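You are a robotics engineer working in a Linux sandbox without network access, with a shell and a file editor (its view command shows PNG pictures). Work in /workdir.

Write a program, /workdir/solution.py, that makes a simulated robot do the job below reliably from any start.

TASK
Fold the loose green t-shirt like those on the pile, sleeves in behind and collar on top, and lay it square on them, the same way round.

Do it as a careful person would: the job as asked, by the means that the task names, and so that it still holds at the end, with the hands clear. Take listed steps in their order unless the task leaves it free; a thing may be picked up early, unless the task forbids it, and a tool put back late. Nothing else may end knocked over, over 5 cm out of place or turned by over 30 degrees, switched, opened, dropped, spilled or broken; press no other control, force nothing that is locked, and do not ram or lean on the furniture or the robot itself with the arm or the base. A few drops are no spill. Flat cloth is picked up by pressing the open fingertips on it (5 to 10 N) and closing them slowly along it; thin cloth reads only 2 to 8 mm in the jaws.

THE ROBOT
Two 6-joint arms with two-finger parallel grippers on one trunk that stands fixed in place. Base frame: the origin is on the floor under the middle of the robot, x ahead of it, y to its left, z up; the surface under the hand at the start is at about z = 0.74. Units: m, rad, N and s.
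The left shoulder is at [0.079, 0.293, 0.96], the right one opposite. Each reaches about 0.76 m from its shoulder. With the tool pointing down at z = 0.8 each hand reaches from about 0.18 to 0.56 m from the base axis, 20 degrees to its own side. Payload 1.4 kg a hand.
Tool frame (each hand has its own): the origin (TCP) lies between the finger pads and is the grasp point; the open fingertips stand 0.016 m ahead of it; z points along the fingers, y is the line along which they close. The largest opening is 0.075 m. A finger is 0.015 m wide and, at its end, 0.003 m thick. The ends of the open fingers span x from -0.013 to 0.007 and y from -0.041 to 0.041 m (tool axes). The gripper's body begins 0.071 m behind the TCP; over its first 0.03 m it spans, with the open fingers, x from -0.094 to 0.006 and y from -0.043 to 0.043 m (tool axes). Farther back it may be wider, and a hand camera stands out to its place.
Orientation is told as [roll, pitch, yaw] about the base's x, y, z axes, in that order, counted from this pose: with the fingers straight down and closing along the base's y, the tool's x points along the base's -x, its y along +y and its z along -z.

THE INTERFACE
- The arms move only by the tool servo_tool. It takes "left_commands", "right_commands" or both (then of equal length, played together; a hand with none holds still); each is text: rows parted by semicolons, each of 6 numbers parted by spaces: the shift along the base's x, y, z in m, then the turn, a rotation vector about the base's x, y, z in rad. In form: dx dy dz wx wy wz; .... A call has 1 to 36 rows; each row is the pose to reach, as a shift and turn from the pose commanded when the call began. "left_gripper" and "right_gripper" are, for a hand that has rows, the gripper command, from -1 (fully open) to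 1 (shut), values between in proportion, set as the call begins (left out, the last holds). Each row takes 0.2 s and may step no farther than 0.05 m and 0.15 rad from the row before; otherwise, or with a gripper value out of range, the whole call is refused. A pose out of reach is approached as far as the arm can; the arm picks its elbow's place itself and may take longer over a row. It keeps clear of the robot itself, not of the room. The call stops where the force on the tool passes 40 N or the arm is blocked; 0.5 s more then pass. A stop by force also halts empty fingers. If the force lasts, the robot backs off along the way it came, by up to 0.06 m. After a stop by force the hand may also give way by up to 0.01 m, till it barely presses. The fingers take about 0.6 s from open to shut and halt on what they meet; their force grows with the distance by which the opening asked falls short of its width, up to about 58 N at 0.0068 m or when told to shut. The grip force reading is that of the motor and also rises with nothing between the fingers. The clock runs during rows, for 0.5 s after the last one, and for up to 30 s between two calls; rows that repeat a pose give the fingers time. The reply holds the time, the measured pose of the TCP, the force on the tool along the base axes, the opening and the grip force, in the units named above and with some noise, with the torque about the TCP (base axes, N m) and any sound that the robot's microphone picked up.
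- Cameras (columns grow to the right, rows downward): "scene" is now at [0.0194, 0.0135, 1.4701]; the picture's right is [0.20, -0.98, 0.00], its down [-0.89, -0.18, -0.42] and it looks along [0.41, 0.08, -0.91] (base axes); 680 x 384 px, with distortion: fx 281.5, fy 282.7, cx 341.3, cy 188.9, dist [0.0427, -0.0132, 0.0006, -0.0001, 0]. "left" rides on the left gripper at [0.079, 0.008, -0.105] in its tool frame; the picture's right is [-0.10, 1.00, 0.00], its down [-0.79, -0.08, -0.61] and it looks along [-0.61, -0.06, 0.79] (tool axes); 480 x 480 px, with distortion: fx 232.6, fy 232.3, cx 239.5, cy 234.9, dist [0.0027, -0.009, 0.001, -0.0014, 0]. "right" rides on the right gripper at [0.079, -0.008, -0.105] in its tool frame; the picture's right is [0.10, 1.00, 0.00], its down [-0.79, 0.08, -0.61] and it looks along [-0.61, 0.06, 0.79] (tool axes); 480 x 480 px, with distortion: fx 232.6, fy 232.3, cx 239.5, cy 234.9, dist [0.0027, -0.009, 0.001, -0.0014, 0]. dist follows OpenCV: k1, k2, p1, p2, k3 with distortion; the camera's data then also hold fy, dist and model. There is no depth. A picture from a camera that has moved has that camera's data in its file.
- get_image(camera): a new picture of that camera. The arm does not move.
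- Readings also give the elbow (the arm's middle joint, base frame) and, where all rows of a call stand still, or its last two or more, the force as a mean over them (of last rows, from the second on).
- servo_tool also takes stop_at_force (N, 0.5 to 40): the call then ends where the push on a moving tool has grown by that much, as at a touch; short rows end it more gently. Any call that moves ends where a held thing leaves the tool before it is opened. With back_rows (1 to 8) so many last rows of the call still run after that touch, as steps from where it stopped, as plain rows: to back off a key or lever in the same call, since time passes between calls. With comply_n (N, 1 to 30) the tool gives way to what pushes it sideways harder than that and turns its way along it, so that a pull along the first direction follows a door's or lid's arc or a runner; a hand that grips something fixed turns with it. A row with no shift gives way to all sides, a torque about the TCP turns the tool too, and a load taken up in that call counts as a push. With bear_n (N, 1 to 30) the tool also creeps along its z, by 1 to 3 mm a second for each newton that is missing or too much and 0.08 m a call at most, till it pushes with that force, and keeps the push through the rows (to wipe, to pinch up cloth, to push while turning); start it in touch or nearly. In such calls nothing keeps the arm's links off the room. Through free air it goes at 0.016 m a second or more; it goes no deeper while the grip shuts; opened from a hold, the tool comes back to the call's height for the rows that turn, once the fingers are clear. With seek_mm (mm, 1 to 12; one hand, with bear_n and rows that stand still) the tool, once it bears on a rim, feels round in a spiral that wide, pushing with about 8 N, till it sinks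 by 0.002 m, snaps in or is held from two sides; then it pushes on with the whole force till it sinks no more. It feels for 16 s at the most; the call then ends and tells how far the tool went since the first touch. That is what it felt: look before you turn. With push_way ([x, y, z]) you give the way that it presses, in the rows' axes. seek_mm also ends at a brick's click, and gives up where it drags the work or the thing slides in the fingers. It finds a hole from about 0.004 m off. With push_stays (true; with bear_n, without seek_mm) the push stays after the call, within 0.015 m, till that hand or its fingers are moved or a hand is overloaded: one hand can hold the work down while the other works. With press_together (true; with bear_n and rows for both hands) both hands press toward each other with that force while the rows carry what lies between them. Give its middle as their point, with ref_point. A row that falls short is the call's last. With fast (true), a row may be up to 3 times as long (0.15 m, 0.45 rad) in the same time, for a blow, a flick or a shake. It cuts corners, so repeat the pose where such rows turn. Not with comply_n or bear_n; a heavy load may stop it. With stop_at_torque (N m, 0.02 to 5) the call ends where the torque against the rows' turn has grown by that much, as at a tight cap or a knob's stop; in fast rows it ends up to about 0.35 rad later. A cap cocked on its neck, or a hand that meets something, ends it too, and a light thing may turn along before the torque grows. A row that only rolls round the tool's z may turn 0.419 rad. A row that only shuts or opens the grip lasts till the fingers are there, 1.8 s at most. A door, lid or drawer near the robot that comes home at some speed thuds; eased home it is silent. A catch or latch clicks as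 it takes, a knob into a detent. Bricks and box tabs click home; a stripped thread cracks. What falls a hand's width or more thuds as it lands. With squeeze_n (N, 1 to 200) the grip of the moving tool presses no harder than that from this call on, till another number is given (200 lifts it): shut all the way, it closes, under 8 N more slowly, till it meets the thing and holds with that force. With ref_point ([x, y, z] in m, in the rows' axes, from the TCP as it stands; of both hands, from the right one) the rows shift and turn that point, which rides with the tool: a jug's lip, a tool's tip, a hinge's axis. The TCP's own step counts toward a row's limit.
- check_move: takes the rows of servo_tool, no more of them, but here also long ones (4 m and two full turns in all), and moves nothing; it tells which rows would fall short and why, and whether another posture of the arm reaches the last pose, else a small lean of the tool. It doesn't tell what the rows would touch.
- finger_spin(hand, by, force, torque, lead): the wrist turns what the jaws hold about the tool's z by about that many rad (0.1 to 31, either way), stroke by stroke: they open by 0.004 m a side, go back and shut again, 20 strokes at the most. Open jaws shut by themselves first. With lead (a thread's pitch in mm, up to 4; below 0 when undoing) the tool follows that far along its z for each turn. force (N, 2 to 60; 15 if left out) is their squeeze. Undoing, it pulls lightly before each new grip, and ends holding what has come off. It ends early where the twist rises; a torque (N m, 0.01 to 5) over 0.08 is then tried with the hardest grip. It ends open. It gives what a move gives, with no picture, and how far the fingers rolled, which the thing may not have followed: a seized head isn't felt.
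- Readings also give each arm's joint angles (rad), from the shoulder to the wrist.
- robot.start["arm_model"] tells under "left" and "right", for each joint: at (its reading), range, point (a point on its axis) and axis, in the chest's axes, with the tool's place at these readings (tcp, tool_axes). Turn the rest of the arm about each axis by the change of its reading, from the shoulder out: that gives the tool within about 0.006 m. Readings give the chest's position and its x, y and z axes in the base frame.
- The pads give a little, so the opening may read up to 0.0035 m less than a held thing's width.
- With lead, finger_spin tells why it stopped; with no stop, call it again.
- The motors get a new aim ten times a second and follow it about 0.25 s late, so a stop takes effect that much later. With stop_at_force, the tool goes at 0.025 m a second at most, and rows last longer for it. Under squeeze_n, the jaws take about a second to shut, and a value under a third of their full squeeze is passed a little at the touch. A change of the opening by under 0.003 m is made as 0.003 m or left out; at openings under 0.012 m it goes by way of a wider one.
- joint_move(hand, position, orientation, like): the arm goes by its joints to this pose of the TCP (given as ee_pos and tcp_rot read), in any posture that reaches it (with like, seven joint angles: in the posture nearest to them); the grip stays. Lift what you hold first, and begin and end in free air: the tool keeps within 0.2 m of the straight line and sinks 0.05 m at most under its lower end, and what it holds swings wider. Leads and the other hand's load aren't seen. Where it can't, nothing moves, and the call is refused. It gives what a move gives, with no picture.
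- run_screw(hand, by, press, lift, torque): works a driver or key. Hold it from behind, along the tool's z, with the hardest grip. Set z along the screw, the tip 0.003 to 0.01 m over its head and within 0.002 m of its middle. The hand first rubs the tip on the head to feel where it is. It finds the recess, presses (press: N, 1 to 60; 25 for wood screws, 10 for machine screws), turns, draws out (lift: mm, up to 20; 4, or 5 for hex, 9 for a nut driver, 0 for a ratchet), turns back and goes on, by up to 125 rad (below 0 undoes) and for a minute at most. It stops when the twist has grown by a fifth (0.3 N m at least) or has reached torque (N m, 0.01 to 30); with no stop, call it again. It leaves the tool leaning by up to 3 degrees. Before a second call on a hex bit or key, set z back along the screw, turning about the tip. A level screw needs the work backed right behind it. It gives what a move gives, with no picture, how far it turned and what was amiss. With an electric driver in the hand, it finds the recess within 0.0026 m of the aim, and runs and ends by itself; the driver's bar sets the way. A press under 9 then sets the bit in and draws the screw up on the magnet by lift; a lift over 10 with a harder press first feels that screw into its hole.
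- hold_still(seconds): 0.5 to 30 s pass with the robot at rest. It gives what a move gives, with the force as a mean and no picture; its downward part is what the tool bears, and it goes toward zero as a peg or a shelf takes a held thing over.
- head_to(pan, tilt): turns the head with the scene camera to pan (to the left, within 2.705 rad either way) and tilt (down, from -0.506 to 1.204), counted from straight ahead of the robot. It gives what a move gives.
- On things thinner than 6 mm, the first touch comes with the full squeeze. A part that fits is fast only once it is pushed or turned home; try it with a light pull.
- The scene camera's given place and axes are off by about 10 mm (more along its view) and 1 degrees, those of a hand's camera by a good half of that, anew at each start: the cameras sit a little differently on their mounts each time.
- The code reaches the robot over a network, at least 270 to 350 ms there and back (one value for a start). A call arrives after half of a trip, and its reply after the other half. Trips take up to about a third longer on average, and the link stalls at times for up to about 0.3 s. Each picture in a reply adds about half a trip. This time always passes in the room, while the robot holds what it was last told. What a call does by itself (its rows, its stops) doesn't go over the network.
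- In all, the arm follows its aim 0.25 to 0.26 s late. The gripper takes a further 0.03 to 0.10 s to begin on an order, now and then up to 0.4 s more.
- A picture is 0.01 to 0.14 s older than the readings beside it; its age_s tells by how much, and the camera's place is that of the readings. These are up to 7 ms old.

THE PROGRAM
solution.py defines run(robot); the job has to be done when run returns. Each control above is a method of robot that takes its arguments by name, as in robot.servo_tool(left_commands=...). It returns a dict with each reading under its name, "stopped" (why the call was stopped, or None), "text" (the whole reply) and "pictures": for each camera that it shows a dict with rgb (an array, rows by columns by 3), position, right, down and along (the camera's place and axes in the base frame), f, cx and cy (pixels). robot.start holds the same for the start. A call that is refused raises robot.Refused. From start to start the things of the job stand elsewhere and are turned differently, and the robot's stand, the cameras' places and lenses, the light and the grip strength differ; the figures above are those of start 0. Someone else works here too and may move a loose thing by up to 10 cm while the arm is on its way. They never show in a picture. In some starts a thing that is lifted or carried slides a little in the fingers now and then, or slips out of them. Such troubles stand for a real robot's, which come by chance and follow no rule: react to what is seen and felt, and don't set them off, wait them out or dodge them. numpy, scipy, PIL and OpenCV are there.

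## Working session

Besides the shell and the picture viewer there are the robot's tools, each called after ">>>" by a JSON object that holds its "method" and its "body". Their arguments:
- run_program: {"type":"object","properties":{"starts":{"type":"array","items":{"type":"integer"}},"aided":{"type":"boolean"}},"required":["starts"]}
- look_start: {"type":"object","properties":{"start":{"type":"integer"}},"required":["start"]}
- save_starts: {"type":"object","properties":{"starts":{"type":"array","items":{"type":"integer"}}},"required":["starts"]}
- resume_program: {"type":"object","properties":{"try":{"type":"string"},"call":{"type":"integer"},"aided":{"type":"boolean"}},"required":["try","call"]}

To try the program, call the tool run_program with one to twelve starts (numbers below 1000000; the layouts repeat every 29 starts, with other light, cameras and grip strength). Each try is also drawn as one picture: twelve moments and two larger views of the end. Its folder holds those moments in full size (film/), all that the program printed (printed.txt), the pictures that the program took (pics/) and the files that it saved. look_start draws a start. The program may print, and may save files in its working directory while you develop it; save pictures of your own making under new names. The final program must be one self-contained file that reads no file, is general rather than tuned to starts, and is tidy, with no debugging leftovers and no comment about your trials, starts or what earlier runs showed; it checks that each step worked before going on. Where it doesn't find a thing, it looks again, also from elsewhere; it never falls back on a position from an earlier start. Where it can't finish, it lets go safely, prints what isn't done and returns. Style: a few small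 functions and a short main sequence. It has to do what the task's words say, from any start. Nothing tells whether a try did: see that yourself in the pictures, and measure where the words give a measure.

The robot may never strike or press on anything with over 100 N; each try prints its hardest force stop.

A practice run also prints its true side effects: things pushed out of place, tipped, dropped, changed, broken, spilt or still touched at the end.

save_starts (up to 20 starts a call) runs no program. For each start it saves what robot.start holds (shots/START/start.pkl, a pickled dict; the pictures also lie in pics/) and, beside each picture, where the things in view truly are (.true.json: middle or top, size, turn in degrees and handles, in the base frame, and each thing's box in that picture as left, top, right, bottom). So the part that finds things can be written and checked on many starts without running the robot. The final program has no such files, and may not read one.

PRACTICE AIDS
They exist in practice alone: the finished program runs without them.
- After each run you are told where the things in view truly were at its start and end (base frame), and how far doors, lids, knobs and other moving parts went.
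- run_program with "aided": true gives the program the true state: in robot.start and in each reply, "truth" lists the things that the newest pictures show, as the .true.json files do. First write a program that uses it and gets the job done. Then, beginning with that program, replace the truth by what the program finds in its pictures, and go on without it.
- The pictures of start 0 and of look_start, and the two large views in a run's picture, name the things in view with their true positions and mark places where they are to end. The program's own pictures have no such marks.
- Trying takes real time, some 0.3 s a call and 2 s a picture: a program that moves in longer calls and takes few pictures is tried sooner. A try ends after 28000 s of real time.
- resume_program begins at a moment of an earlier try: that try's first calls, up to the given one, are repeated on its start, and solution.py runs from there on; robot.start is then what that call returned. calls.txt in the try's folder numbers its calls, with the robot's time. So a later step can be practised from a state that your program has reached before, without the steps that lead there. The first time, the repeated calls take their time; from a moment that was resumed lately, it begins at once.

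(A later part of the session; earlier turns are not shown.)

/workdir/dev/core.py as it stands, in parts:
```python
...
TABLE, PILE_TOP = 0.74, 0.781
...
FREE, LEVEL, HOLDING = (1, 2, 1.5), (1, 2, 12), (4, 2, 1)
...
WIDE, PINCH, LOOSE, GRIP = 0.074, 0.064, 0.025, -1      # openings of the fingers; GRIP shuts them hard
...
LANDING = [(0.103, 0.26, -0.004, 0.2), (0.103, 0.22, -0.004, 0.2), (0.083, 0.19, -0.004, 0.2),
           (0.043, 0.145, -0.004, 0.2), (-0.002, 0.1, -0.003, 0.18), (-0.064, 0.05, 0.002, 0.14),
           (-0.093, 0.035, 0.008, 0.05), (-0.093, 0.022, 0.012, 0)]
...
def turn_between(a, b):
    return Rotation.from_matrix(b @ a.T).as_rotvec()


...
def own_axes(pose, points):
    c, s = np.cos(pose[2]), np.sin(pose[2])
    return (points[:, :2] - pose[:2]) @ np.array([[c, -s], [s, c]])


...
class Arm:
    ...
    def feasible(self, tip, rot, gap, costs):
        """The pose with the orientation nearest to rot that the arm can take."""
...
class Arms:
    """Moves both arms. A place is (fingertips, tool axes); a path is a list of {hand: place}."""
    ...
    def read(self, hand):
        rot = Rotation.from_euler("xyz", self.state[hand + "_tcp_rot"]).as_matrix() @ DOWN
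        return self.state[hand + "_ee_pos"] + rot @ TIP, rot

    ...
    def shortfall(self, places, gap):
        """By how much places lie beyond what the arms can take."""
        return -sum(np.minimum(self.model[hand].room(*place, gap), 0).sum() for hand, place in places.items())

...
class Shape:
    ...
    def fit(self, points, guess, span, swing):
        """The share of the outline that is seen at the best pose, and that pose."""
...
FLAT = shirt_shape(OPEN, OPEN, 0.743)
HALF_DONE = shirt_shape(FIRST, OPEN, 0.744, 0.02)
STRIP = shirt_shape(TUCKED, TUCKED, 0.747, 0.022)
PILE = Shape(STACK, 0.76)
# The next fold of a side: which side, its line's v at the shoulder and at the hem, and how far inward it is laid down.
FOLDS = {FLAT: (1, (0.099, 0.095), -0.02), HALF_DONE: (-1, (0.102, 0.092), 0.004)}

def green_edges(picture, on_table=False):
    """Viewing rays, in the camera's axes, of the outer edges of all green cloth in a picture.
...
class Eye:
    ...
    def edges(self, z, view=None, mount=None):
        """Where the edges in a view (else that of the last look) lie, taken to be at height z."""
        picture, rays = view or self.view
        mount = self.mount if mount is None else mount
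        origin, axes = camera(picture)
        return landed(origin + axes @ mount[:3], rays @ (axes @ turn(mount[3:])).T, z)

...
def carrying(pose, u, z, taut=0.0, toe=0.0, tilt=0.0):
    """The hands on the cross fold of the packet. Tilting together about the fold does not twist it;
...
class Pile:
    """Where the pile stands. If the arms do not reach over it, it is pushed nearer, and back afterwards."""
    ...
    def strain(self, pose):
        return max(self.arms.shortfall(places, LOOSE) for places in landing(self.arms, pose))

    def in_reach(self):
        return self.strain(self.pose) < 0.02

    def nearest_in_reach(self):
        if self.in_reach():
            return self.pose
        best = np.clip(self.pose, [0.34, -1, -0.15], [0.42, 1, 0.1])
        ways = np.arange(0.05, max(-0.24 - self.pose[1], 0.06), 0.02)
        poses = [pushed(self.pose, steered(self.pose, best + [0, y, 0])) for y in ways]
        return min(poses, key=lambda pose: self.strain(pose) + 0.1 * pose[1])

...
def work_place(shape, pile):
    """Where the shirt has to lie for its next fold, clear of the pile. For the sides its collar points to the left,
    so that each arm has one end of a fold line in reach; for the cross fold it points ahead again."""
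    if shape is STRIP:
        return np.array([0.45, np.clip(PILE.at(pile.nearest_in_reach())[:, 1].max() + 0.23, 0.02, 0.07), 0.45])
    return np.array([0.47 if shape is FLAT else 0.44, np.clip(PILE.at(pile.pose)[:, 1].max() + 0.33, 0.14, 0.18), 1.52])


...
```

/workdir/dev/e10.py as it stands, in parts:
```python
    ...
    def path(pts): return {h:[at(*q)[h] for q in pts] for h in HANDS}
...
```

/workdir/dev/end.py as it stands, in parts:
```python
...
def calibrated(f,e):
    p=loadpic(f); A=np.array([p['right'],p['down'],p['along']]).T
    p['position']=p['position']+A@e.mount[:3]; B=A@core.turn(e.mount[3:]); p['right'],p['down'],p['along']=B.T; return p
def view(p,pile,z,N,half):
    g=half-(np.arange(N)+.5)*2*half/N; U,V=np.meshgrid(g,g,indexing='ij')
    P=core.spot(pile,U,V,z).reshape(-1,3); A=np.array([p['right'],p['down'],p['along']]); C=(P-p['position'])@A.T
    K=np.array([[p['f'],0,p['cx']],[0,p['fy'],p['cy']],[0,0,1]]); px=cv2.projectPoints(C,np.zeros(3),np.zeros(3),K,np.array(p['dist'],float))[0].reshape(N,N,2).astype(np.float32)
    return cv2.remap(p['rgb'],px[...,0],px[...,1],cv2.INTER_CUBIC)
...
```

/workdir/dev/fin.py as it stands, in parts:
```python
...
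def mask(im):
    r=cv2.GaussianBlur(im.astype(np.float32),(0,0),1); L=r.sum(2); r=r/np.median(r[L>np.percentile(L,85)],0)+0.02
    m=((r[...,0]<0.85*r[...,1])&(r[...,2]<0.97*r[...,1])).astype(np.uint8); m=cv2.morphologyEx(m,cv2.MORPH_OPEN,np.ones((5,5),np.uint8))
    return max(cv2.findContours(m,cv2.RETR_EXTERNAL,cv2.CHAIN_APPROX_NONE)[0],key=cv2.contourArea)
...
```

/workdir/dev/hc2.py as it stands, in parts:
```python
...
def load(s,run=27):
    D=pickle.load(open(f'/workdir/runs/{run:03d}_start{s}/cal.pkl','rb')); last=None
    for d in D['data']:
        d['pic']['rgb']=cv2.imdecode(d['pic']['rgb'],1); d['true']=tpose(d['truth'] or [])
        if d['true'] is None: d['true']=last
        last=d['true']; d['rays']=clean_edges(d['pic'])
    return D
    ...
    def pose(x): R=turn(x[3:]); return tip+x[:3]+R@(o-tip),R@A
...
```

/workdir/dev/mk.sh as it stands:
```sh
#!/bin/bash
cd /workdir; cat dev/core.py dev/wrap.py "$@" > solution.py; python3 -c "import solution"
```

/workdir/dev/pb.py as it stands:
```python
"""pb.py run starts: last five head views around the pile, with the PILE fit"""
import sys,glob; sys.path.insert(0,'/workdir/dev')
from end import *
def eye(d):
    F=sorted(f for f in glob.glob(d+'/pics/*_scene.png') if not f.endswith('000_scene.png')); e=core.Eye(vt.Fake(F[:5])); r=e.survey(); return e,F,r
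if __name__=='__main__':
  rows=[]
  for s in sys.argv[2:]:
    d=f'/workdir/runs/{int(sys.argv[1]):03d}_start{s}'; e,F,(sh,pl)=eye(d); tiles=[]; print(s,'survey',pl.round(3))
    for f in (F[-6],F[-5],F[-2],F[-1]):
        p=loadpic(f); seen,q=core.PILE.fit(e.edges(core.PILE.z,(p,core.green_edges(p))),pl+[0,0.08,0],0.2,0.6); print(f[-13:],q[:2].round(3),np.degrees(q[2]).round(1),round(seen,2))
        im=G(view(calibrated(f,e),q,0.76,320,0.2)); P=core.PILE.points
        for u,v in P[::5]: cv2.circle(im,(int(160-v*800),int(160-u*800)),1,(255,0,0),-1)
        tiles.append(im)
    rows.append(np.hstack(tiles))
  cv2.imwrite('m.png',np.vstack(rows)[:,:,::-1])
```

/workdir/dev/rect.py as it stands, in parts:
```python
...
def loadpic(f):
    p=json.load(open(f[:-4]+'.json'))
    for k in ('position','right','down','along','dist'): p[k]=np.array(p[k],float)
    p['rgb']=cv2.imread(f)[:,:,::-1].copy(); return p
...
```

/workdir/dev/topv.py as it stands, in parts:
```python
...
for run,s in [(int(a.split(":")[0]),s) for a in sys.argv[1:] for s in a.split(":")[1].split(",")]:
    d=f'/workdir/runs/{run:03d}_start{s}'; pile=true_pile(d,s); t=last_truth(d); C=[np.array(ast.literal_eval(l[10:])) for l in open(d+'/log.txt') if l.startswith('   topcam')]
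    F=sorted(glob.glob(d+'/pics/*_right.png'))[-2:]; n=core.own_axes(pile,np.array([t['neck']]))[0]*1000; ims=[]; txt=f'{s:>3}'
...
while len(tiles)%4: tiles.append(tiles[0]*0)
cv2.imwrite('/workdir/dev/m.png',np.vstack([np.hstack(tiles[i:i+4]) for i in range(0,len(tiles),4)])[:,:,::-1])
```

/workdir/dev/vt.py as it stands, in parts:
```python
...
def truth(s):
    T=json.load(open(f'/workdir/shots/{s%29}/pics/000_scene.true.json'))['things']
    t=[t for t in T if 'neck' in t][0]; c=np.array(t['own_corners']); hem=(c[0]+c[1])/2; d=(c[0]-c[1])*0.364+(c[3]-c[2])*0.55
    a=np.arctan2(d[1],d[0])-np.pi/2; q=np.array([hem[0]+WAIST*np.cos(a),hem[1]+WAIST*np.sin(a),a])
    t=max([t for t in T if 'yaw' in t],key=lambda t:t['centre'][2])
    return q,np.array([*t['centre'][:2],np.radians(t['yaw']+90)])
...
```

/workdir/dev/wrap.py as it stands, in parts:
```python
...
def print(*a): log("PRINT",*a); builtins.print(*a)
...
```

View /workdir/dev/m1.png

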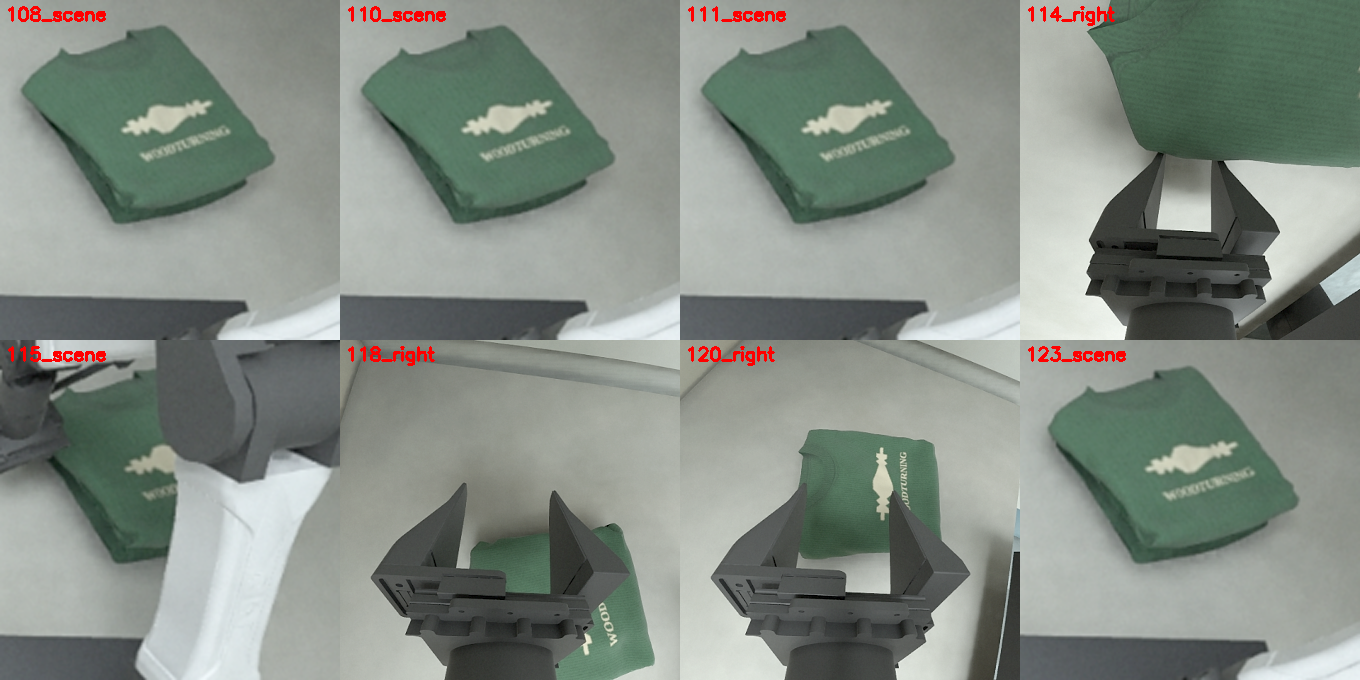

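```bash
cd /workdir && cat > dev/cor.py <<'E'
"""cor.py run:starts: strip before pick-up beside the packet just after the lay, with measures"""
import sys,glob,pickle; sys.path.insert(0,'/workdir/dev')
from pb import *
from multiprocessing import Pool
def one(a):
    run,s=a; d=f'/workdir/runs/{run:03d}_start{s}'; e,F,(sh,pl)=eye(d); strip=None
    for i,f in enumerate(F):
        if i<8: continue
        p=loadpic(f); E=e.edges(0.747,(p,core.green_edges(p)))
        seen,q=core.STRIP.fit(E,(0.47,0.05,0.5),0.08,0.3)
        if seen>0.93: strip=i,q,E
    i,q,E=strip; P=core.own_axes(q,E); P=P[(abs(P[:,1])<0.15)&(abs(P[:,0])<0.3)]; w=[]
    for u in (-0.22,0,0.18):
        v=P[abs(P[:,0]-u)<0.01,1]; w+=[np.median(v[v>0])*1000,np.median(v[v<0])*1000]
    p=loadpic(F[i]); pile=core.PILE.fit(e.edges(0.76,(p,core.green_edges(p))),pl+[0,0.08,0],0.2,0.6)[1]
    N=240; im=view(calibrated(F[i+3],e),pile,0.797,N*2,0.16); c=mask(im)[:,0]; uv=(N-c[:,::-1]-0.5)*160/N
    x=[uv[abs(uv[:,0]-u)<12,1] for u in (-80,0,80)]; x=[f(v) for v in x for f in (np.max,np.min)]
    a=G(view(calibrated(F[i],e),q+[0.12*np.cos(q[2]),0.12*np.sin(q[2]),0],0.747,N,0.16))[:,30:210]
    im=np.hstack([a,G(cv2.resize(im,(N,N),interpolation=cv2.INTER_AREA))]).copy(); cv2.putText(im,s,(5,N-5),0,0.6,(255,0,0),2)
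    return dict(s=s,strip=np.array(w),pile=pile,pushed=len(F)>i+4,end=np.array(x),im=im,q=q)
A=[(int(a.split(':')[0]),str(s)) for a in sys.argv[1:] for s in range(int(a.split(':')[1]),int(a.split(':')[2])+1)]
with Pool(4) as p: R=p.map(one,A)
R.sort(key=lambda r:r['end'][4]-r['end'][5]); pickle.dump(R,open('/workdir/dev/cor.pkl','wb'))
for r in R: print(r['s'],'P' if r['pushed'] else ' ','strip',r['strip'].round().astype(int),'pile %.3f %.3f %4.0f'%(*r['pile'][:2],np.degrees(r['pile'][2])),'end',r['end'].round().astype(int),round(r['end'][4]-r['end'][5]))
tiles=[r['im'] for r in R]
while len(tiles)%4: tiles.append(tiles[0]*0)
cv2.imwrite('/workdir/dev/m.png',np.vstack([np.hstack(tiles[i:i+4]) for i in range(0,len(tiles),4)])[:,:,::-1])
E
python3 dev/cor.py 53:169:180 55:181:192 60:193:204
```

```text
multiprocessing.pool.RemoteTraceback: 
"""
Traceback (most recent call last):
  File "/workdir/dev/cor.py", line 16, in one
    N=240; im=view(calibrated(F[i+3],e),pile,0.797,N*2,0.16); c=mask(im)[:,0]; uv=(N-c[:,::-1]-0.5)*160/N
                              ~^^^^^
IndexError: list index out of range
"""

The above exception was the direct cause of the following exception:

Traceback (most recent call last):
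  File "/workdir/dev/cor.py", line 22, in <module>
    with Pool(4) as p: R=p.map(one,A)
                         ~~~~~^^^^^^^
IndexError: list index out of range
```

View /workdir/dev/m.png

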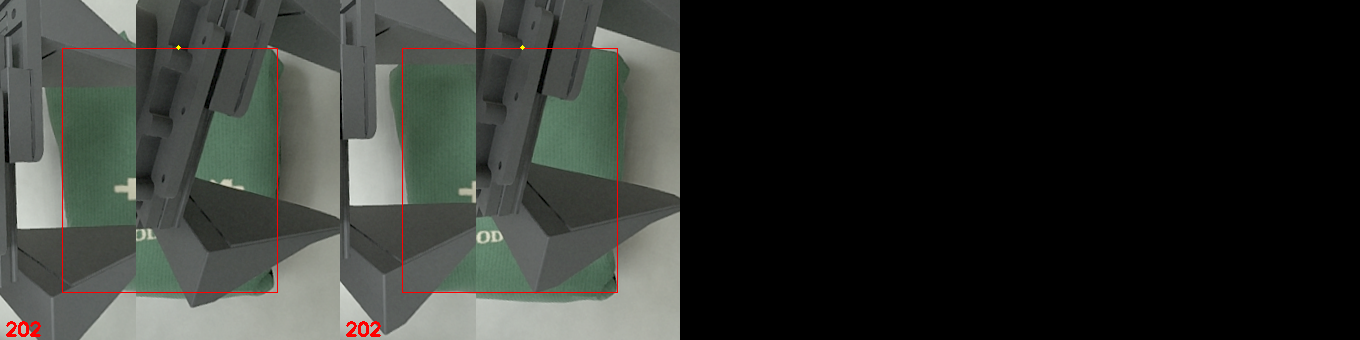

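```bash
cd /workdir && python3 - <<'E'
s=open('dev/cor.py').read()
a=s.index("    for i,f in enumerate(F):"); b=s.index("    i,q,E=strip;")
s=s[:a]+"""    n=len([l for l in open(d+'/calls.txt') if l[0].isdigit()]); i=len(F)-(5 if n>=76 else 4)
    p=loadpic(F[i]); E=e.edges(0.747,(p,core.green_edges(p))); seen,q=core.STRIP.fit(E,(0.47,0.05,0.5),0.08,0.3); strip=i,q,E
    if seen<0.93: print(s,'seen',seen,n)
"""+s[b:]
open('dev/cor.py','w').write(s)
E
python3 dev/cor.py 53:169:180 55:181:192 60:193:204
```

```text
183 seen 0.7961876832844574 70
185 seen 0.7903225806451613 82multiprocessing.pool.RemoteTraceback: 
"""
Traceback (most recent call last):
  File "/workdir/dev/cor.py", line 15, in one
    x=[uv[abs(uv[:,0]-u)<12,1] for u in (-80,0,80)]; x=[f(v) for v in x for f in (np.max,np.min)]
                                                        ~^^^
ValueError: zero-size array to reduction operation maximum which has no identity
"""

The above exception was the direct cause of the following exception:

Traceback (most recent call last):
  File "/workdir/dev/cor.py", line 20, in <module>
    with Pool(4) as p: R=p.map(one,A)
                         ~~~~~^^^^^^^
ValueError: zero-size array to reduction operation maximum which has no identity
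```

```bash
cd /workdir && for s in 183 185; do tail -n +50 runs/055_start$s/calls.txt | awk '{printf "%s:%s:%s ", $1,$2,substr($4,1,3)}'; echo; done; python3 - <<'E'
s=open('dev/cor.py').read()
a=s.index("    n=len([l for l"); b=s.index("    i,q,E=strip;")
s=s[:a]+"""    n=len([l for l in open(d+'/calls.txt') if l[0].isdigit()]); j=len(F)-(2 if n>=76 else 1)
    for i in range(j-3,j-7,-1):
        p=loadpic(F[i]); E=e.edges(0.747,(p,core.green_edges(p))); seen,q=core.STRIP.fit(E,(0.47,0.05,0.5),0.08,0.3); strip=i,q,E
        if seen>0.93: break
        print(s,'seen',seen,n)
"""+s[b:].replace('F[i+3]','F[j]').replace('len(F)>i+4','n>=76')
open('dev/cor.py','w').write(s)
E
python3 dev/cor.py 53:169:180 55:181:192 60:193:204
```

```text
50:122.5:ser 51:124.5:ser 52:129.6:ser 53:134.9:ser 54:135.2:get 55:140.7:ser 56:141.0:get 57:146.0:ser 58:146.3:get 59:151.3:ser 60:152.7:ser 61:154.7:ser 62:160.5:ser 63:164.1:ser 64:167.7:ser 65:168.0:get 66:173.4:ser 67:179.2:ser 68:185.1:ser 69:185.3:get 70:186.7:ser 
50:127.7:ser 51:129.7:ser 52:134.6:ser 53:139.1:ser 54:139.4:get 55:143.6:ser 56:148.5:ser 57:150.7:ser 58:153.3:ser 59:153.6:get 60:155.1:ser 61:155.4:get 62:161.0:ser 63:161.3:get 64:166.3:ser 65:166.7:get 66:171.7:ser 67:173.1:ser 68:175.1:ser 69:180.9:ser 70:184.5:ser 71:187.7:ser 72:188.0:get 73:193.6:ser 74:199.4:ser 75:205.1:ser 76:205.4:get 77:206.7:ser 78:212.8:ser 79:217.4:ser 80:219.7:ser 81:226.0:ser 82:226.3:get 
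185 seen 0.7903225806451613 82
183 seen 0.7961876832844574 70
183   strip [ 95 -96  94 -95  96 -98] pile 0.316 -0.295   -4 end [ 110 -100  112  -98  109  -98] 207
186   strip [ 93 -98  94 -91  94 -96] pile 0.464 -0.286  -16 end [ 102 -100  104  -98  109 -100] 209
175   strip [  91  -92   96  -95   97 -102] pile 0.445 -0.316   -4 end [ 112 -104  113  -97  118  -93] 211
177   strip [ 93 -94  93 -92  94 -95] pile 0.417 -0.345    1 end [ 115 -102  117 -106  108 -105] 213
185 P strip [  98 -124   96  -95   91  -98] pile 0.309 -0.254   13 end [ 110  -98  113  -97  111 -102] 213
190 P strip [ 93 -96  98 -98  99 -98] pile 0.420 -0.327   -8 end [ 109 -104  111 -109  104 -109] 213
176   strip [ 94 -92  92 -92  94 -92] pile 0.426 -0.302   13 end [ 117 -102  119  -96  117  -97] 214
204   strip [ 91 -94  92 -90  92 -95] pile 0.442 -0.317   -4 end [ 111 -101  112  -98  116  -98] 214
184   strip [ 93 -95  91 -92  95 -96] pile 0.403 -0.299    6 end [ 114 -105  116  -99  114 -100] 215
203 P strip [ 90 -95  92 -91  93 -95] pile 0.298 -0.330    4 end [ 112 -100  115 -104  112 -102] 215
191   strip [ 90 -94  94 -94  96 -97] pile 0.400 -0.305   -7 end [ 110 -102  111 -100  108 -107] 215
171 P strip [ 98 -99  93 -94  96 -93] pile 0.309 -0.320   12 end [ 115 -110  117 -101  116 -100] 216
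196   strip [  93  -95   97  -94   97 -100] pile 0.358 -0.369   10 end [ 120 -110  122  -98  116 -100] 216
172   strip [ 94 -96  89 -90  89 -87] pile 0.358 -0.345  -11 end [ 110  -99  112 -108  107 -111] 218
189   strip [ 91 -96  96 -94  99 -99] pile 0.395 -0.307  -16 end [ 104 -107  106 -111  102 -116] 218
201   strip [ 94 -96  92 -91  95 -96] pile 0.357 -0.346  -11 end [ 110  -99  111 -103  108 -111] 219
200 P strip [ 87 -95  93 -88  94 -95] pile 0.310 -0.323   11 end [ 114 -104  116 -108  114 -106] 219
174 P strip [  95 -100   99  -96  102 -104] pile 0.299 -0.351    4 end [ 115 -101  118 -104  116 -104] 220
181   strip [ 93 -96  93 -91  95 -97] pile 0.423 -0.336   13 end [ 120 -105  122 -105  118 -102] 220
195   strip [ 95 -97  89 -87  87 -90] pile 0.310 -0.290    9 end [ 114  -98  117 -109  112 -108] 220
173 P strip [ 92 -96  95 -93  92 -98] pile 0.401 -0.364   10 end [ 118 -104  120 -106  116 -105] 221
169   strip [  93 -100   93  -95   95  -95] pile 0.412 -0.355   -1 end [ 116 -111  118 -109  110 -111] 221
170   strip [  99  -97   95  -93   97 -100] pile 0.315 -0.400   -5 end [ 116 -104  118 -108  113 -108] 221
194 P strip [ 95 -93  93 -94  97 -94] pile 0.461 -0.302   -3 end [ 109 -102  111 -114  106 -116] 221
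179   strip [ 92 -97  96 -94  96 -97] pile 0.416 -0.334   14 end [ 119 -106  121 -111  114 -110] 223
192 P strip [ 94 -93  95 -98  97 -96] pile 0.293 -0.352    8 end [ 116  -98  120 -103  122 -102] 224
188 P strip [  93  -98   97  -96  101 -103] pile 0.366 -0.359   -8 end [ 112 -104  114 -107  111 -114] 225
187 P strip [ 98 -96  94 -96  98 -98] pile 0.307 -0.382   -2 end [ 115 -106  117 -104  123 -105] 228
193 P strip [ 95 -98  96 -93  97 -99] pile 0.393 -0.363  -12 end [ 110  -95  118 -100  123 -106] 229
198   strip [  95  -97   97  -94   99 -103] pile 0.414 -0.356   -1 end [ 116 -113  118 -108  118 -112] 231
197 P strip [  95  -96   95  -97   99 -100] pile 0.442 -0.332   -2 end [ 110 -104  117 -106  126 -107] 233
199   strip [  97  -99   97  -95  101 -102] pile 0.317 -0.402   -5 end [ 116 -101  118 -106  119 -115] 234
178 P strip [ 96 -96  91 -91  93 -92] pile 0.414 -0.324    7 end [ 113  -99  116 -109  122 -113] 235
202 P strip [  93  -99   98  -95   98 -101] pile 0.402 -0.366   11 end [ 118 -104  122 -107  133 -105] 238
180 P strip [ 87 -93  95 -92  93 -94] pile 0.357 -0.351   23 end [ 121 -110  122 -109  131 -108] 239
182 P strip [  95  -99   97  -93   97 -101] pile 0.390 -0.352   20 end [ 120 -116  122 -126  120 -144] 263
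```

View /workdir/dev/m.png

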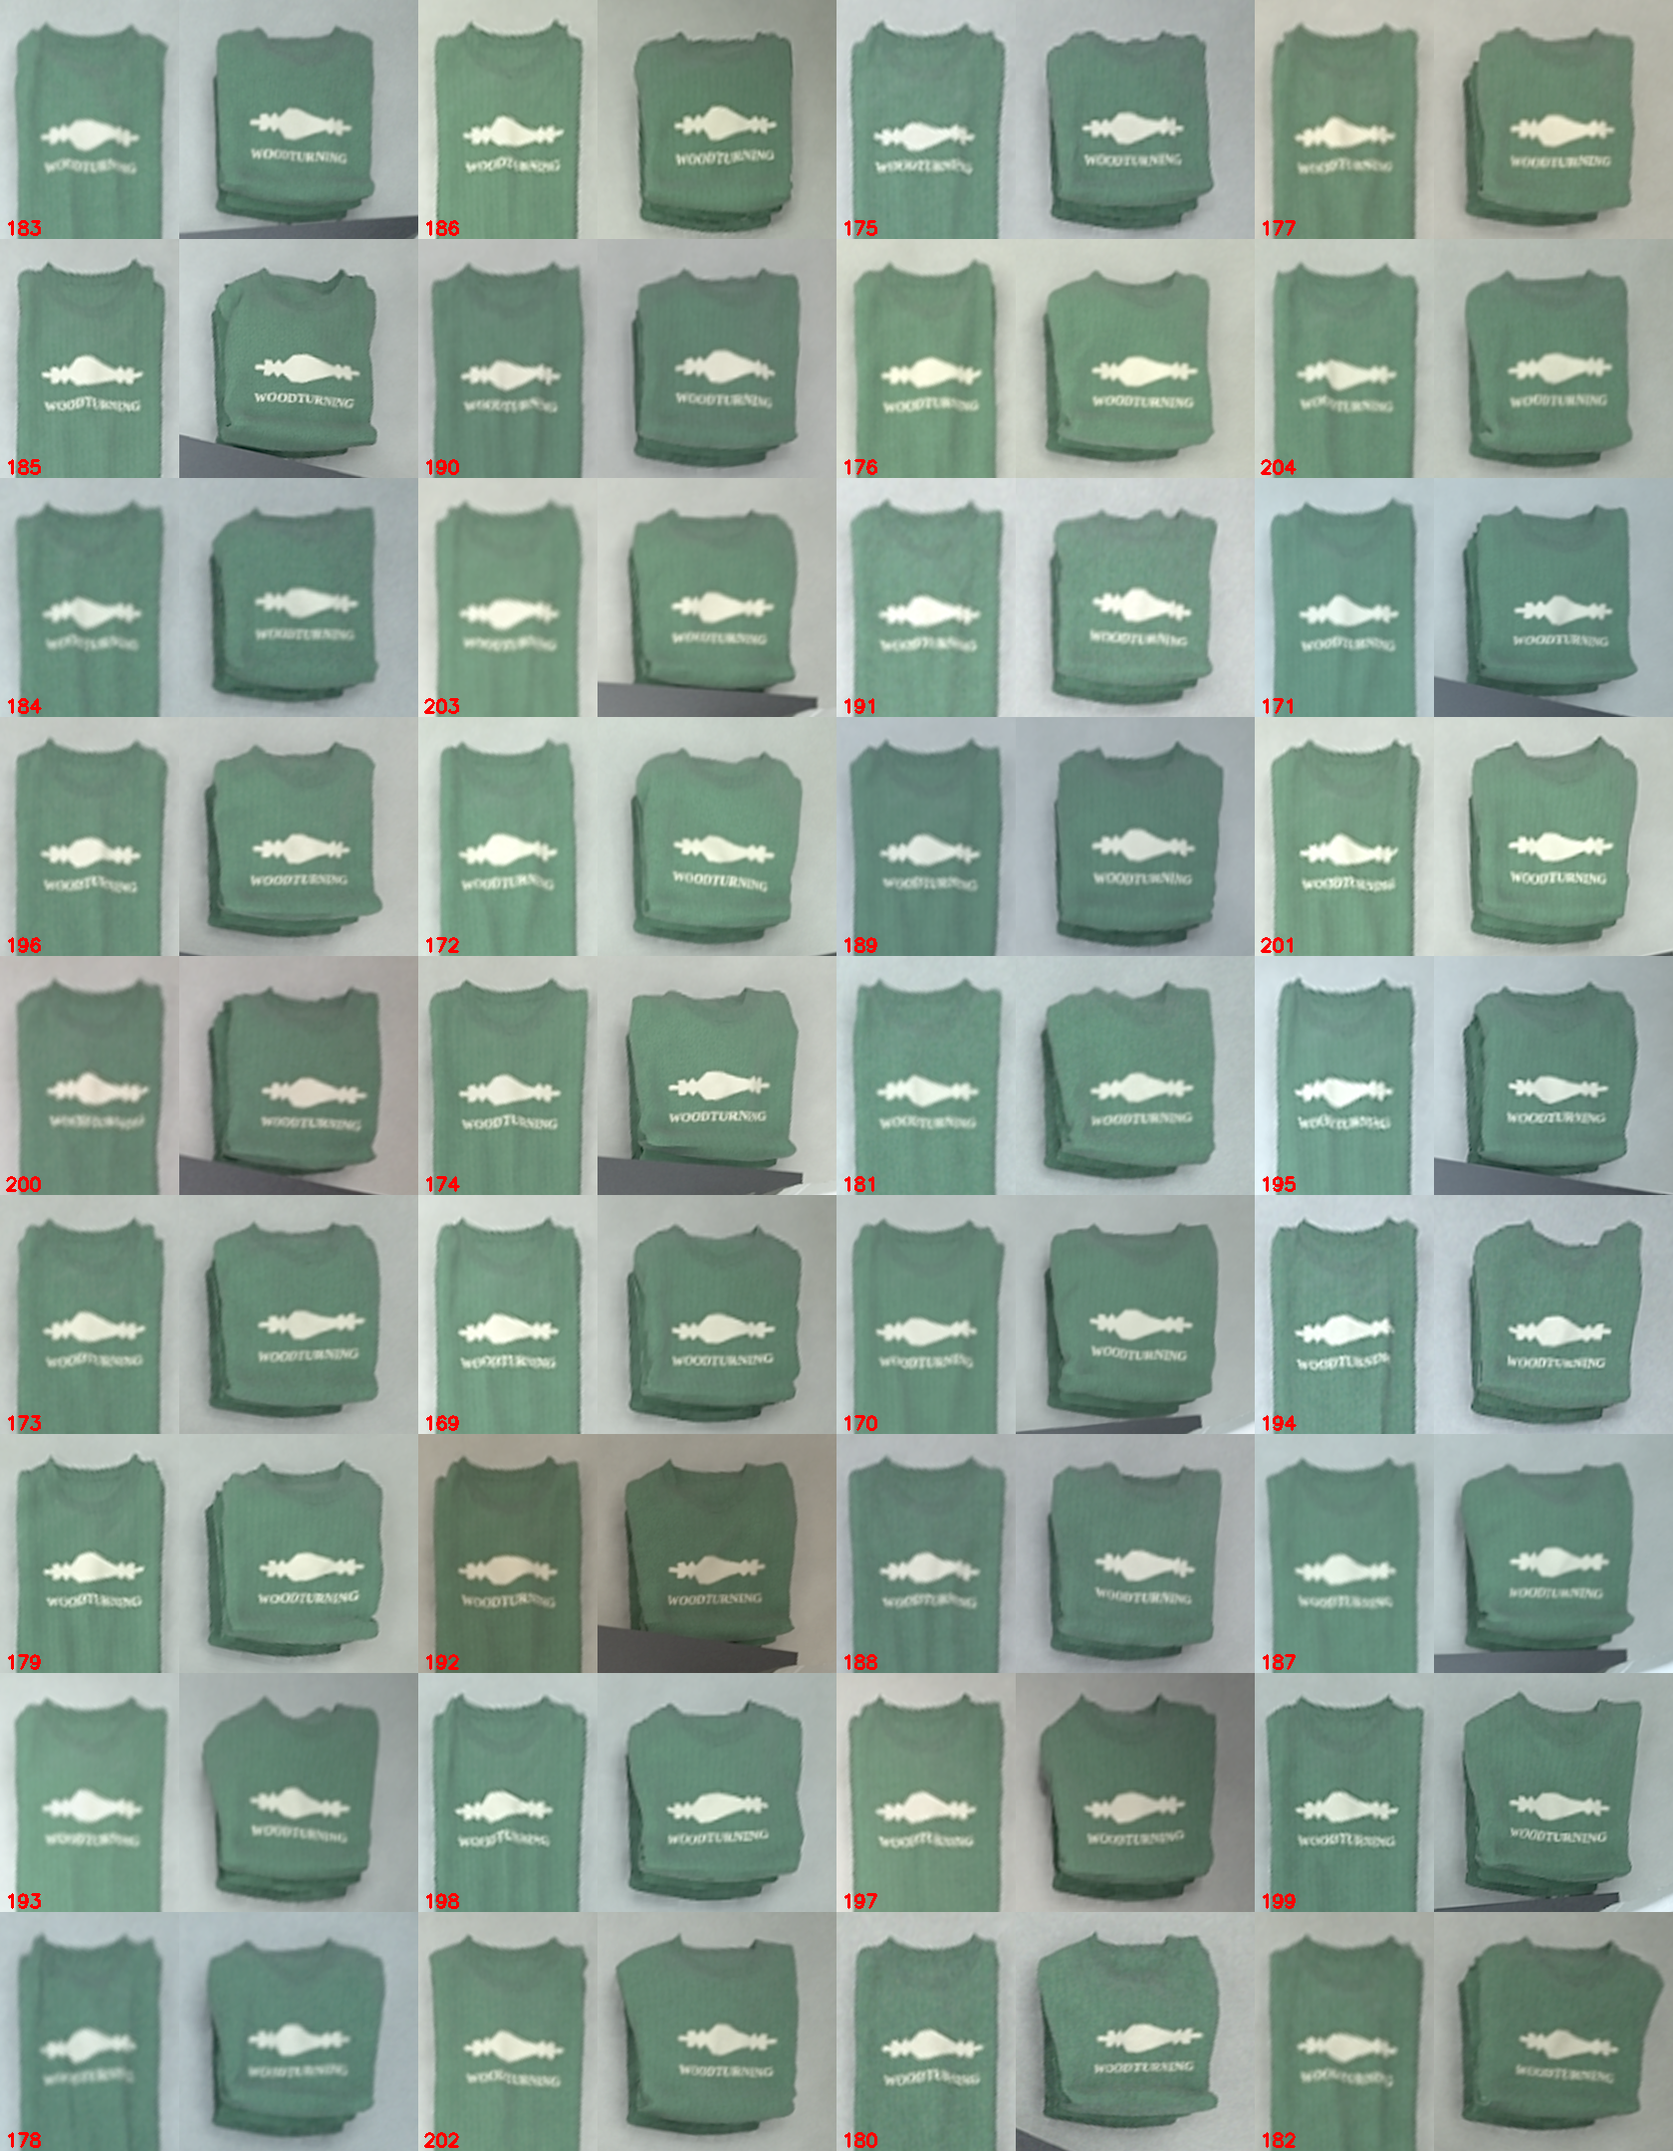

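```bash
cd /workdir && cat > dev/cor2.py <<'E'
import sys,pickle,numpy as np; sys.path.insert(0,'/workdir/dev'); import core
from core import *
R=pickle.load(open('/workdir/dev/cor.pkl','rb'))
class Rb: start={}
arms=Arms(Rb()); X=[];Y=[]
for r in R:
    p=r['pile']; T=[];S=[];D=[]
    for u,z,taut,toe in LANDING:
        w=(p,u,PILE_TOP+z,taut,toe)
        t=min(np.arange(-0.3,1.21,0.1),key=lambda t:0.02*abs(t)+arms.shortfall(carrying(*w,t),LOOSE)); pl=carrying(*w,t); T.append(t); S.append(arms.shortfall(pl,LOOSE))
        f=arms.model['left'].feasible(*pl['left'],0.015,HOLDING); D.append(np.linalg.norm(turn_between(pl['left'][1],f[1])))
    W=r['end'][4]-r['end'][5]; sw=r['strip'][4]-r['strip'][5]
    print(r['s'],round(W),round(sw),'%.3f %.3f %3.0f'%(p[0],p[1],np.degrees(p[2])),'tilt',' '.join('%4.1f'%t for t in T),'short',' '.join('%2.0f'%(s*1e3) for s in S),'dev',' '.join('%2.0f'%np.degrees(s) for s in D))
    X.append([sw,p[0]*1e3,p[1]*1e3,np.degrees(p[2]),np.mean(T[:4])*10,max(S)*1e3,r['pushed']]); Y.append(W)
X=np.array(X,float);Y=np.array(Y); N=['strip','x','y','yaw','tilt','short','pushed']
for k,n in enumerate(N): print(n,np.corrcoef(X[:,k],Y)[0,1].round(2))
for c in ([0,2],[0,4],[0,1,2,3],[0,4,6]):
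    A=np.c_[X[:,c]-X[:,c].mean(0),np.ones(len(Y))]; b=np.linalg.lstsq(A,Y,rcond=None)[0]; s=(Y-A@b).std(); print([N[k] for k in c],b.round(2),'+-',(s*np.sqrt(np.diag(np.linalg.inv(A.T@A)))).round(2),s.round(1),Y.std().round(1))
E
python3 dev/cor2.py
```

```text
183 207 194 0.316 -0.295  -4 tilt  0.5  0.4  0.2  0.0  0.0  0.0  0.0  0.0 short  1  1  1 -0 -0 -0 -0 -0 dev  3  2  3  0  0  0  0  0
186 209 191 0.464 -0.286 -16 tilt  1.2  1.2  1.0  0.7  0.4  0.1  0.0  0.0 short  3  1  0  0  0  0  0  1 dev  6  2  1  0  1  0  1  2
175 211 199 0.445 -0.316  -4 tilt  1.2  1.1  0.9  0.6  0.3  0.0  0.0  0.0 short  1  1  1  0  1  0 -0 -0 dev  4  3  3  2  2  0  0  0
177 213 189 0.417 -0.345   1 tilt  1.2  1.1  0.9  0.6  0.3  0.0  0.0  0.0 short  2  1  1  1  1  0 -0  0 dev  5  4  4  2  3  1  0  2
185 213 189 0.309 -0.254  13 tilt  0.4  0.2  0.1  0.0  0.0  0.0 -0.3 -0.3 short -0  0 -0 -0 -0 -0  6  7 dev  0  0  0  0  0  0  2  2
190 213 197 0.420 -0.327  -8 tilt  1.2  1.1  0.9  0.6  0.3  0.0  0.0  0.0 short  1  1  0  0  1  0 -0 -0 dev  3  2  2  1  2  0  0  0
176 214 186 0.426 -0.302  13 tilt  0.8  0.7  0.5  0.2  0.0  0.0  0.0  0.0 short  1  1  1  0  0 -0 -0 -0 dev  4  2  2  1  0  0  0  0
204 214 187 0.442 -0.317  -4 tilt  1.2  1.1  0.9  0.6  0.3  0.0  0.0  0.0 short  1  1  1  0  1 -0 -0 -0 dev  3  3  2  1  2  0  0  0
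184 215 191 0.403 -0.299   6 tilt  0.8  0.6  0.4  0.1  0.0  0.0  0.0  0.0 short  0  1  1  1 -0 -0 -0 -0 dev  2  4  4  4  0  0  0  0
203 215 188 0.298 -0.330   4 tilt  0.5  0.4  0.2  0.0  0.0  0.0 -0.3 -0.3 short  2  1  1 -0 -0 -0 -0 -0 dev  5  2  2  0  0  0  0  0
191 215 193 0.400 -0.305  -7 tilt  0.9  0.8  0.6  0.4  0.1  0.0  0.0  0.0 short  1  1  1  0  0 -0 -0 -0 dev  4  3  4  0  1  0  0  0
171 216 189 0.309 -0.320  12 tilt  0.5  0.4  0.2  0.0  0.0  0.0 -0.3 -0.3 short  0 -0  2  2 -0 -0  0  0 dev  1  0  0  0  0  0  0  0
196 216 197 0.358 -0.369  10 tilt  1.2  1.0  0.8  0.4  0.1  0.0  0.0  0.0 short  1  1  1  1  1 -0  0  1 dev  3  3  3  4  3  0  0  2
172 218 175 0.358 -0.345 -11 tilt  1.0  0.9  0.7  0.5  0.2  0.0  0.0  0.0 short  1  1  2  0  1 -0 -0 -0 dev  5  4  5  1  2  0  0  0
189 218 198 0.395 -0.307 -16 tilt  1.0  0.9  0.8  0.5  0.2  0.0  0.0  0.0 short  1  1  0  0  1 -0 -0 -0 dev  4  4  0  1  3  0  0  0
201 219 191 0.357 -0.346 -11 tilt  1.0  0.9  0.8  0.5  0.2  0.0  0.0  0.0 short  2  1  0  0  1 -0 -0 -0 dev  5  5  1  1  2  0  0  0
200 219 189 0.310 -0.323  11 tilt  0.5  0.4  0.3  0.1  0.0  0.0 -0.3 -0.3 short  1 -0 -0 -0 -0 -0 -0 -0 dev  2  0  0  0  0  0  0  0
174 220 206 0.299 -0.351   4 tilt  0.7  0.5  0.3  0.0  0.0  0.0 -0.3 -0.3 short  1  1  1  2 -0 -0 -0 -0 dev  4  4  4  2  0  0  0  0
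181 220 192 0.423 -0.336  13 tilt  1.1  1.0  0.8  0.4  0.1  0.0  0.0  0.0 short  2  1  1  1  1 -0 -0  0 dev  4  3  3  4  4  0  0  1
195 220 177 0.310 -0.290   9 tilt  0.4  0.3  0.2  0.0  0.0  0.0 -0.3 -0.3 short -0 -0 -0 -0 -0 -0 -0 -0 dev  0  0  0  0  0  0  0  0
173 221 190 0.401 -0.364  10 tilt  1.2  1.2  1.0  0.6  0.3  0.0  0.0  0.1 short 11  1  1  1  1  1  1  1 dev  6  3  3  4  4  2  4  4
169 221 190 0.412 -0.355  -1 tilt  1.2  1.2  1.0  0.6  0.4  0.0  0.0  0.0 short 10  1  1  2  0  1  1  1 dev  7  4  3  5  2  3  2  4
170 221 196 0.315 -0.400  -5 tilt  1.2  1.2  1.0  0.6  0.3  0.0  0.0  0.0 short 10  1  1  1  1  1  1  1 dev  6  3  3  5  5  3  2  3
194 221 191 0.461 -0.302  -3 tilt  1.2  1.1  0.9  0.6  0.3  0.0  0.0  0.0 short  1  1  0  0  1 -0 -0 -0 dev  3  2  2  1  2  0  0  0
179 223 193 0.416 -0.334  14 tilt  1.1  0.9  0.7  0.3  0.1  0.0  0.0  0.0 short  1  1  1  2  1 -0 -0  0 dev  3  4  4  5  2  0  0  0
192 224 192 0.293 -0.352   8 tilt  0.7  0.5  0.3  0.1  0.0 -0.1 -0.3 -0.3 short  1  1  1 -0 -0 -0 12 12 dev  3  2  2  0  0  0  4  4
188 225 205 0.366 -0.359  -8 tilt  1.2  1.0  0.8  0.5  0.3  0.0  0.0  0.0 short  1  1  1  1  0 -0 -0 -0 dev  3  5  5  4  1  0  0  0
187 228 196 0.307 -0.382  -2 tilt  1.1  0.9  0.7  0.4  0.1  0.0 -0.1 -0.1 short  1  1  1  1  1 -0 -0  0 dev  3  4  4  3  3  0  0  0
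193 229 196 0.393 -0.363 -12 tilt  1.2  1.2  1.1  0.7  0.4  0.1  0.0  0.1 short 17  7  1  1  1  1  1  0 dev 13  6  3  4  4  2  3  1
198 231 202 0.414 -0.356  -1 tilt  1.2  1.2  1.0  0.7  0.4  0.0  0.0  0.0 short 12  3  1  1  1  1  1  1 dev  8  4  4  2  2  4  3  5
197 233 199 0.442 -0.332  -2 tilt  1.2  1.2  1.0  0.6  0.4  0.0  0.0  0.0 short  8  1  1  1  0  1  0  1 dev  6  3  3  5  1  3  1  3
199 234 203 0.317 -0.402  -5 tilt  1.2  1.2  1.0  0.7  0.4  0.0  0.0  0.0 short 13  3  1  1  1  1  1  3 dev  8  4  4  3  2  4  3  3
178 235 185 0.414 -0.324   7 tilt  1.0  0.8  0.7  0.3  0.0  0.0  0.0  0.0 short  1  2  1  2  2 -0 -0 -0 dev  4  5  2  5  5  0  0  0
202 238 200 0.402 -0.366  11 tilt  1.2  1.2  1.0  0.7  0.3  0.0  0.0  0.2 short 14  4  1  1  3  1  3  1 dev  7  3  4  3  5  3  4  4
180 239 187 0.357 -0.351  23 tilt  1.0  0.7  0.5  0.4  0.1  0.0 -0.2 -0.2 short  1  1  1 -0 -0 -0  0  1 dev  4  3  2  0  0  0  0  1
182 263 199 0.390 -0.352  20 tilt  1.2  1.0  0.7  0.4  0.2  0.0  0.0  0.0 short  1  1  2  1  0 -0  1  3 dev  3  3  4  2  1  0  1  2
strip 0.27
x -0.0
y -0.49
yaw 0.36
tilt 0.27
short 0.35
pushed 0.41
['strip', 'y'] [ 1.2000e-01 -1.5000e-01  2.2196e+02] +- [0.25 0.05 1.53] 9.2 10.6
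['strip', 'tilt'] [  0.31   0.75 221.96] +- [0.27 0.65 1.66] 10.0 10.6
['strip', 'x', 'y', 'yaw'] [ 2.3000e-01  4.0000e-02 -1.6000e-01  4.6000e-01  2.2196e+02] +- [0.22 0.03 0.05 0.14 1.33] 8.0 10.6
['strip', 'tilt', 'pushed'] [1.2000e-01 1.2500e+00 9.7000e+00 2.2196e+02] +- [0.24 0.6  3.1  1.47] 8.8 10.6
```

```bash
cd /workdir && cp dev/cor.pkl dev/cor_053.pkl && python3 - <<'E'
s=open('dev/core.py').read()
s=s.replace("FOLDS = {FLAT: (1, (0.099, 0.095), -0.02), HALF_DONE: (-1, (0.102, 0.092), 0.004)}","FOLDS = {FLAT: (1, (0.095, 0.095), -0.02), HALF_DONE: (-1, (0.1, 0.092), 0.004)}")
s=s.replace("""        return self.strain(self.pose) < 0.02

    def nearest_in_reach(self):
""","""        return self.strain(self.pose) < 0.02

    def nearest_in_reach(self):
        \"\"\"Where it stands, if that will do; else the end of the shortest push that leaves the arms some slack.\"\"\"
""")
s=s.replace("key=lambda pose: self.strain(pose) + 0.1 * pose[1])","key=lambda pose: self.strain(pose) + self.strain(pose - [0, 0.03, 0]) + 0.1 * pose[1])")
open('dev/core_new.py','w').write(s)
E
cat > dev/plan2.py <<'E'
import sys,numpy as np; sys.path.insert(0,'/workdir/dev'); import core,core_new,vt,time
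class Rb: start={}
for n in range(29):
    p=vt.truth(n)[1]; line='%2d %.3f %.3f %4.0f'%(n,p[0],p[1],np.degrees(p[2]))
    for c in (core,core_new):
        P=c.Pile(c.Arms(Rb()),None,p); t=time.time(); g=P.nearest_in_reach()
        line+=' | s%3.0f -> %.3f %.3f %4.0f s%3.0f work y %.3f t%.1f'%(P.strain(p)*1e3,g[0],g[1],np.degrees(g[2]),P.strain(g)*1e3,c.work_place(c.STRIP,P)[1],time.time()-t)
    print(line)
E
python3 dev/plan2.py
```

```text
 0 0.274 -0.411    4 | s 62 -> 0.295 -0.344    4 s  2 work y 0.020 t1.7 | s 62 -> 0.295 -0.344    4 s  2 work y 0.020 t3.0
 1 0.444 -0.317   -4 | s  1 -> 0.444 -0.317   -4 s  1 work y 0.022 t0.4 | s  1 -> 0.444 -0.317   -4 s  1 work y 0.022 t0.4
 2 0.428 -0.303   13 | s  1 -> 0.428 -0.303   13 s  1 work y 0.050 t0.4 | s  1 -> 0.428 -0.303   13 s  1 work y 0.050 t0.4
 3 0.418 -0.345    1 | s  3 -> 0.418 -0.345    1 s  3 work y 0.020 t0.3 | s  3 -> 0.418 -0.345    1 s  3 work y 0.020 t0.3
 4 0.427 -0.472   21 | s145 -> 0.420 -0.342    6 s  2 work y 0.020 t1.8 | s145 -> 0.420 -0.302    6 s  1 work y 0.044 t3.2
 5 0.416 -0.337   13 | s  1 -> 0.416 -0.337   13 s  1 work y 0.020 t0.3 | s  1 -> 0.416 -0.337   13 s  1 work y 0.020 t0.3
 6 0.365 -0.396   30 | s 49 -> 0.358 -0.346   22 s  1 work y 0.020 t1.2 | s 49 -> 0.357 -0.326   19 s  2 work y 0.031 t2.2
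 7 0.423 -0.335   13 | s  2 -> 0.423 -0.335   13 s  2 work y 0.020 t0.3 | s  2 -> 0.423 -0.335   13 s  2 work y 0.020 t0.3
 8 0.398 -0.412   30 | s 84 -> 0.390 -0.342   19 s  2 work y 0.020 t1.5 | s 84 -> 0.391 -0.322   15 s  1 work y 0.033 t3.1
 9 0.316 -0.299   -5 | s  2 -> 0.316 -0.299   -5 s  2 work y 0.042 t0.4 | s  2 -> 0.316 -0.299   -5 s  2 work y 0.042 t0.4
10 0.402 -0.302    6 | s  2 -> 0.402 -0.302    6 s  2 work y 0.044 t0.4 | s  2 -> 0.402 -0.302    6 s  2 work y 0.044 t0.4
11 0.328 -0.374   34 | s112 -> 0.323 -0.247   14 s  1 work y 0.070 t1.4 | s112 -> 0.323 -0.247   14 s  1 work y 0.070 t2.1
12 0.464 -0.288  -17 | s  6 -> 0.464 -0.288  -17 s  6 work y 0.070 t0.4 | s  6 -> 0.464 -0.288  -17 s  6 work y 0.070 t0.4
13 0.288 -0.448    0 | s 61 -> 0.316 -0.378    0 s  2 work y 0.020 t1.9 | s 61 -> 0.324 -0.358    0 s  2 work y 0.020 t3.4
14 0.360 -0.545  -11 | s175 -> 0.360 -0.355   -9 s  1 work y 0.020 t2.8 | s175 -> 0.360 -0.335   -9 s  1 work y 0.020 t5.2
15 0.395 -0.311  -17 | s  2 -> 0.395 -0.311  -17 s  2 work y 0.049 t0.4 | s  2 -> 0.395 -0.311  -17 s  2 work y 0.049 t0.4
16 0.424 -0.391   -9 | s 56 -> 0.420 -0.321   -9 s  1 work y 0.026 t1.5 | s 56 -> 0.420 -0.301   -9 s  1 work y 0.046 t2.6
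17 0.400 -0.306   -7 | s  2 -> 0.400 -0.306   -7 s  2 work y 0.039 t0.4 | s  2 -> 0.400 -0.306   -7 s  2 work y 0.039 t0.4
18 0.295 -0.428   22 | s176 -> 0.304 -0.346    9 s  3 work y 0.020 t1.7 | s176 -> 0.309 -0.326    6 s  1 work y 0.020 t3.1
19 0.378 -0.414  -21 | s 67 -> 0.378 -0.344   -9 s  1 work y 0.020 t1.8 | s 67 -> 0.378 -0.324   -9 s  2 work y 0.023 t3.2
20 0.472 -0.345   -4 | s 39 -> 0.457 -0.298   -4 s  1 work y 0.042 t1.0 | s 39 -> 0.450 -0.277   -4 s  1 work y 0.062 t1.5
21 0.309 -0.290    9 | s -0 -> 0.309 -0.290    9 s -0 work y 0.060 t0.4 | s -0 -> 0.309 -0.290    9 s -0 work y 0.060 t0.4
22 0.355 -0.370   10 | s  3 -> 0.355 -0.370   10 s  3 work y 0.020 t0.4 | s  3 -> 0.355 -0.370   10 s  3 work y 0.020 t0.4
23 0.460 -0.434   10 | s106 -> 0.420 -0.344    6 s  2 work y 0.020 t1.8 | s106 -> 0.420 -0.304    6 s  2 work y 0.042 t3.2
24 0.411 -0.358   -1 | s 12 -> 0.411 -0.358   -1 s 12 work y 0.020 t0.4 | s 12 -> 0.411 -0.358   -1 s 12 work y 0.020 t0.4
25 0.317 -0.401   -5 | s 12 -> 0.317 -0.401   -5 s 12 work y 0.020 t0.4 | s 12 -> 0.317 -0.401   -5 s 12 work y 0.020 t0.4
26 0.311 -0.365   19 | s 37 -> 0.316 -0.319   12 s  0 work y 0.033 t1.1 | s 37 -> 0.316 -0.319   12 s  0 work y 0.033 t1.9
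27 0.358 -0.348  -12 | s  1 -> 0.358 -0.348  -12 s  1 work y 0.020 t0.4 | s  1 -> 0.358 -0.348  -12 s  1 work y 0.020 t0.4
28 0.405 -0.430   21 | s 91 -> 0.405 -0.340    6 s  2 work y 0.020 t1.9 | s 91 -> 0.405 -0.320    6 s  1 work y 0.026 t3.5
```

```bash
cd /workdir && cp dev/core_new.py solution.py && awk 'length>120' solution.py; python3 -c "import solution" && diff dev/core.py solution.py
```

```text
331c331
< FOLDS = {FLAT: (1, (0.099, 0.095), -0.02), HALF_DONE: (-1, (0.102, 0.092), 0.004)}
---
> FOLDS = {FLAT: (1, (0.095, 0.095), -0.02), HALF_DONE: (-1, (0.1, 0.092), 0.004)}
622a623
>         """Where it stands, if that will do; else the end of the shortest push that leaves the arms some slack."""
628c629
<         return min(poses, key=lambda pose: self.strain(pose) + 0.1 * pose[1])
---
>         return min(poses, key=lambda pose: self.strain(pose) + self.strain(pose - [0, 0.03, 0]) + 0.1 * pose[1])
```

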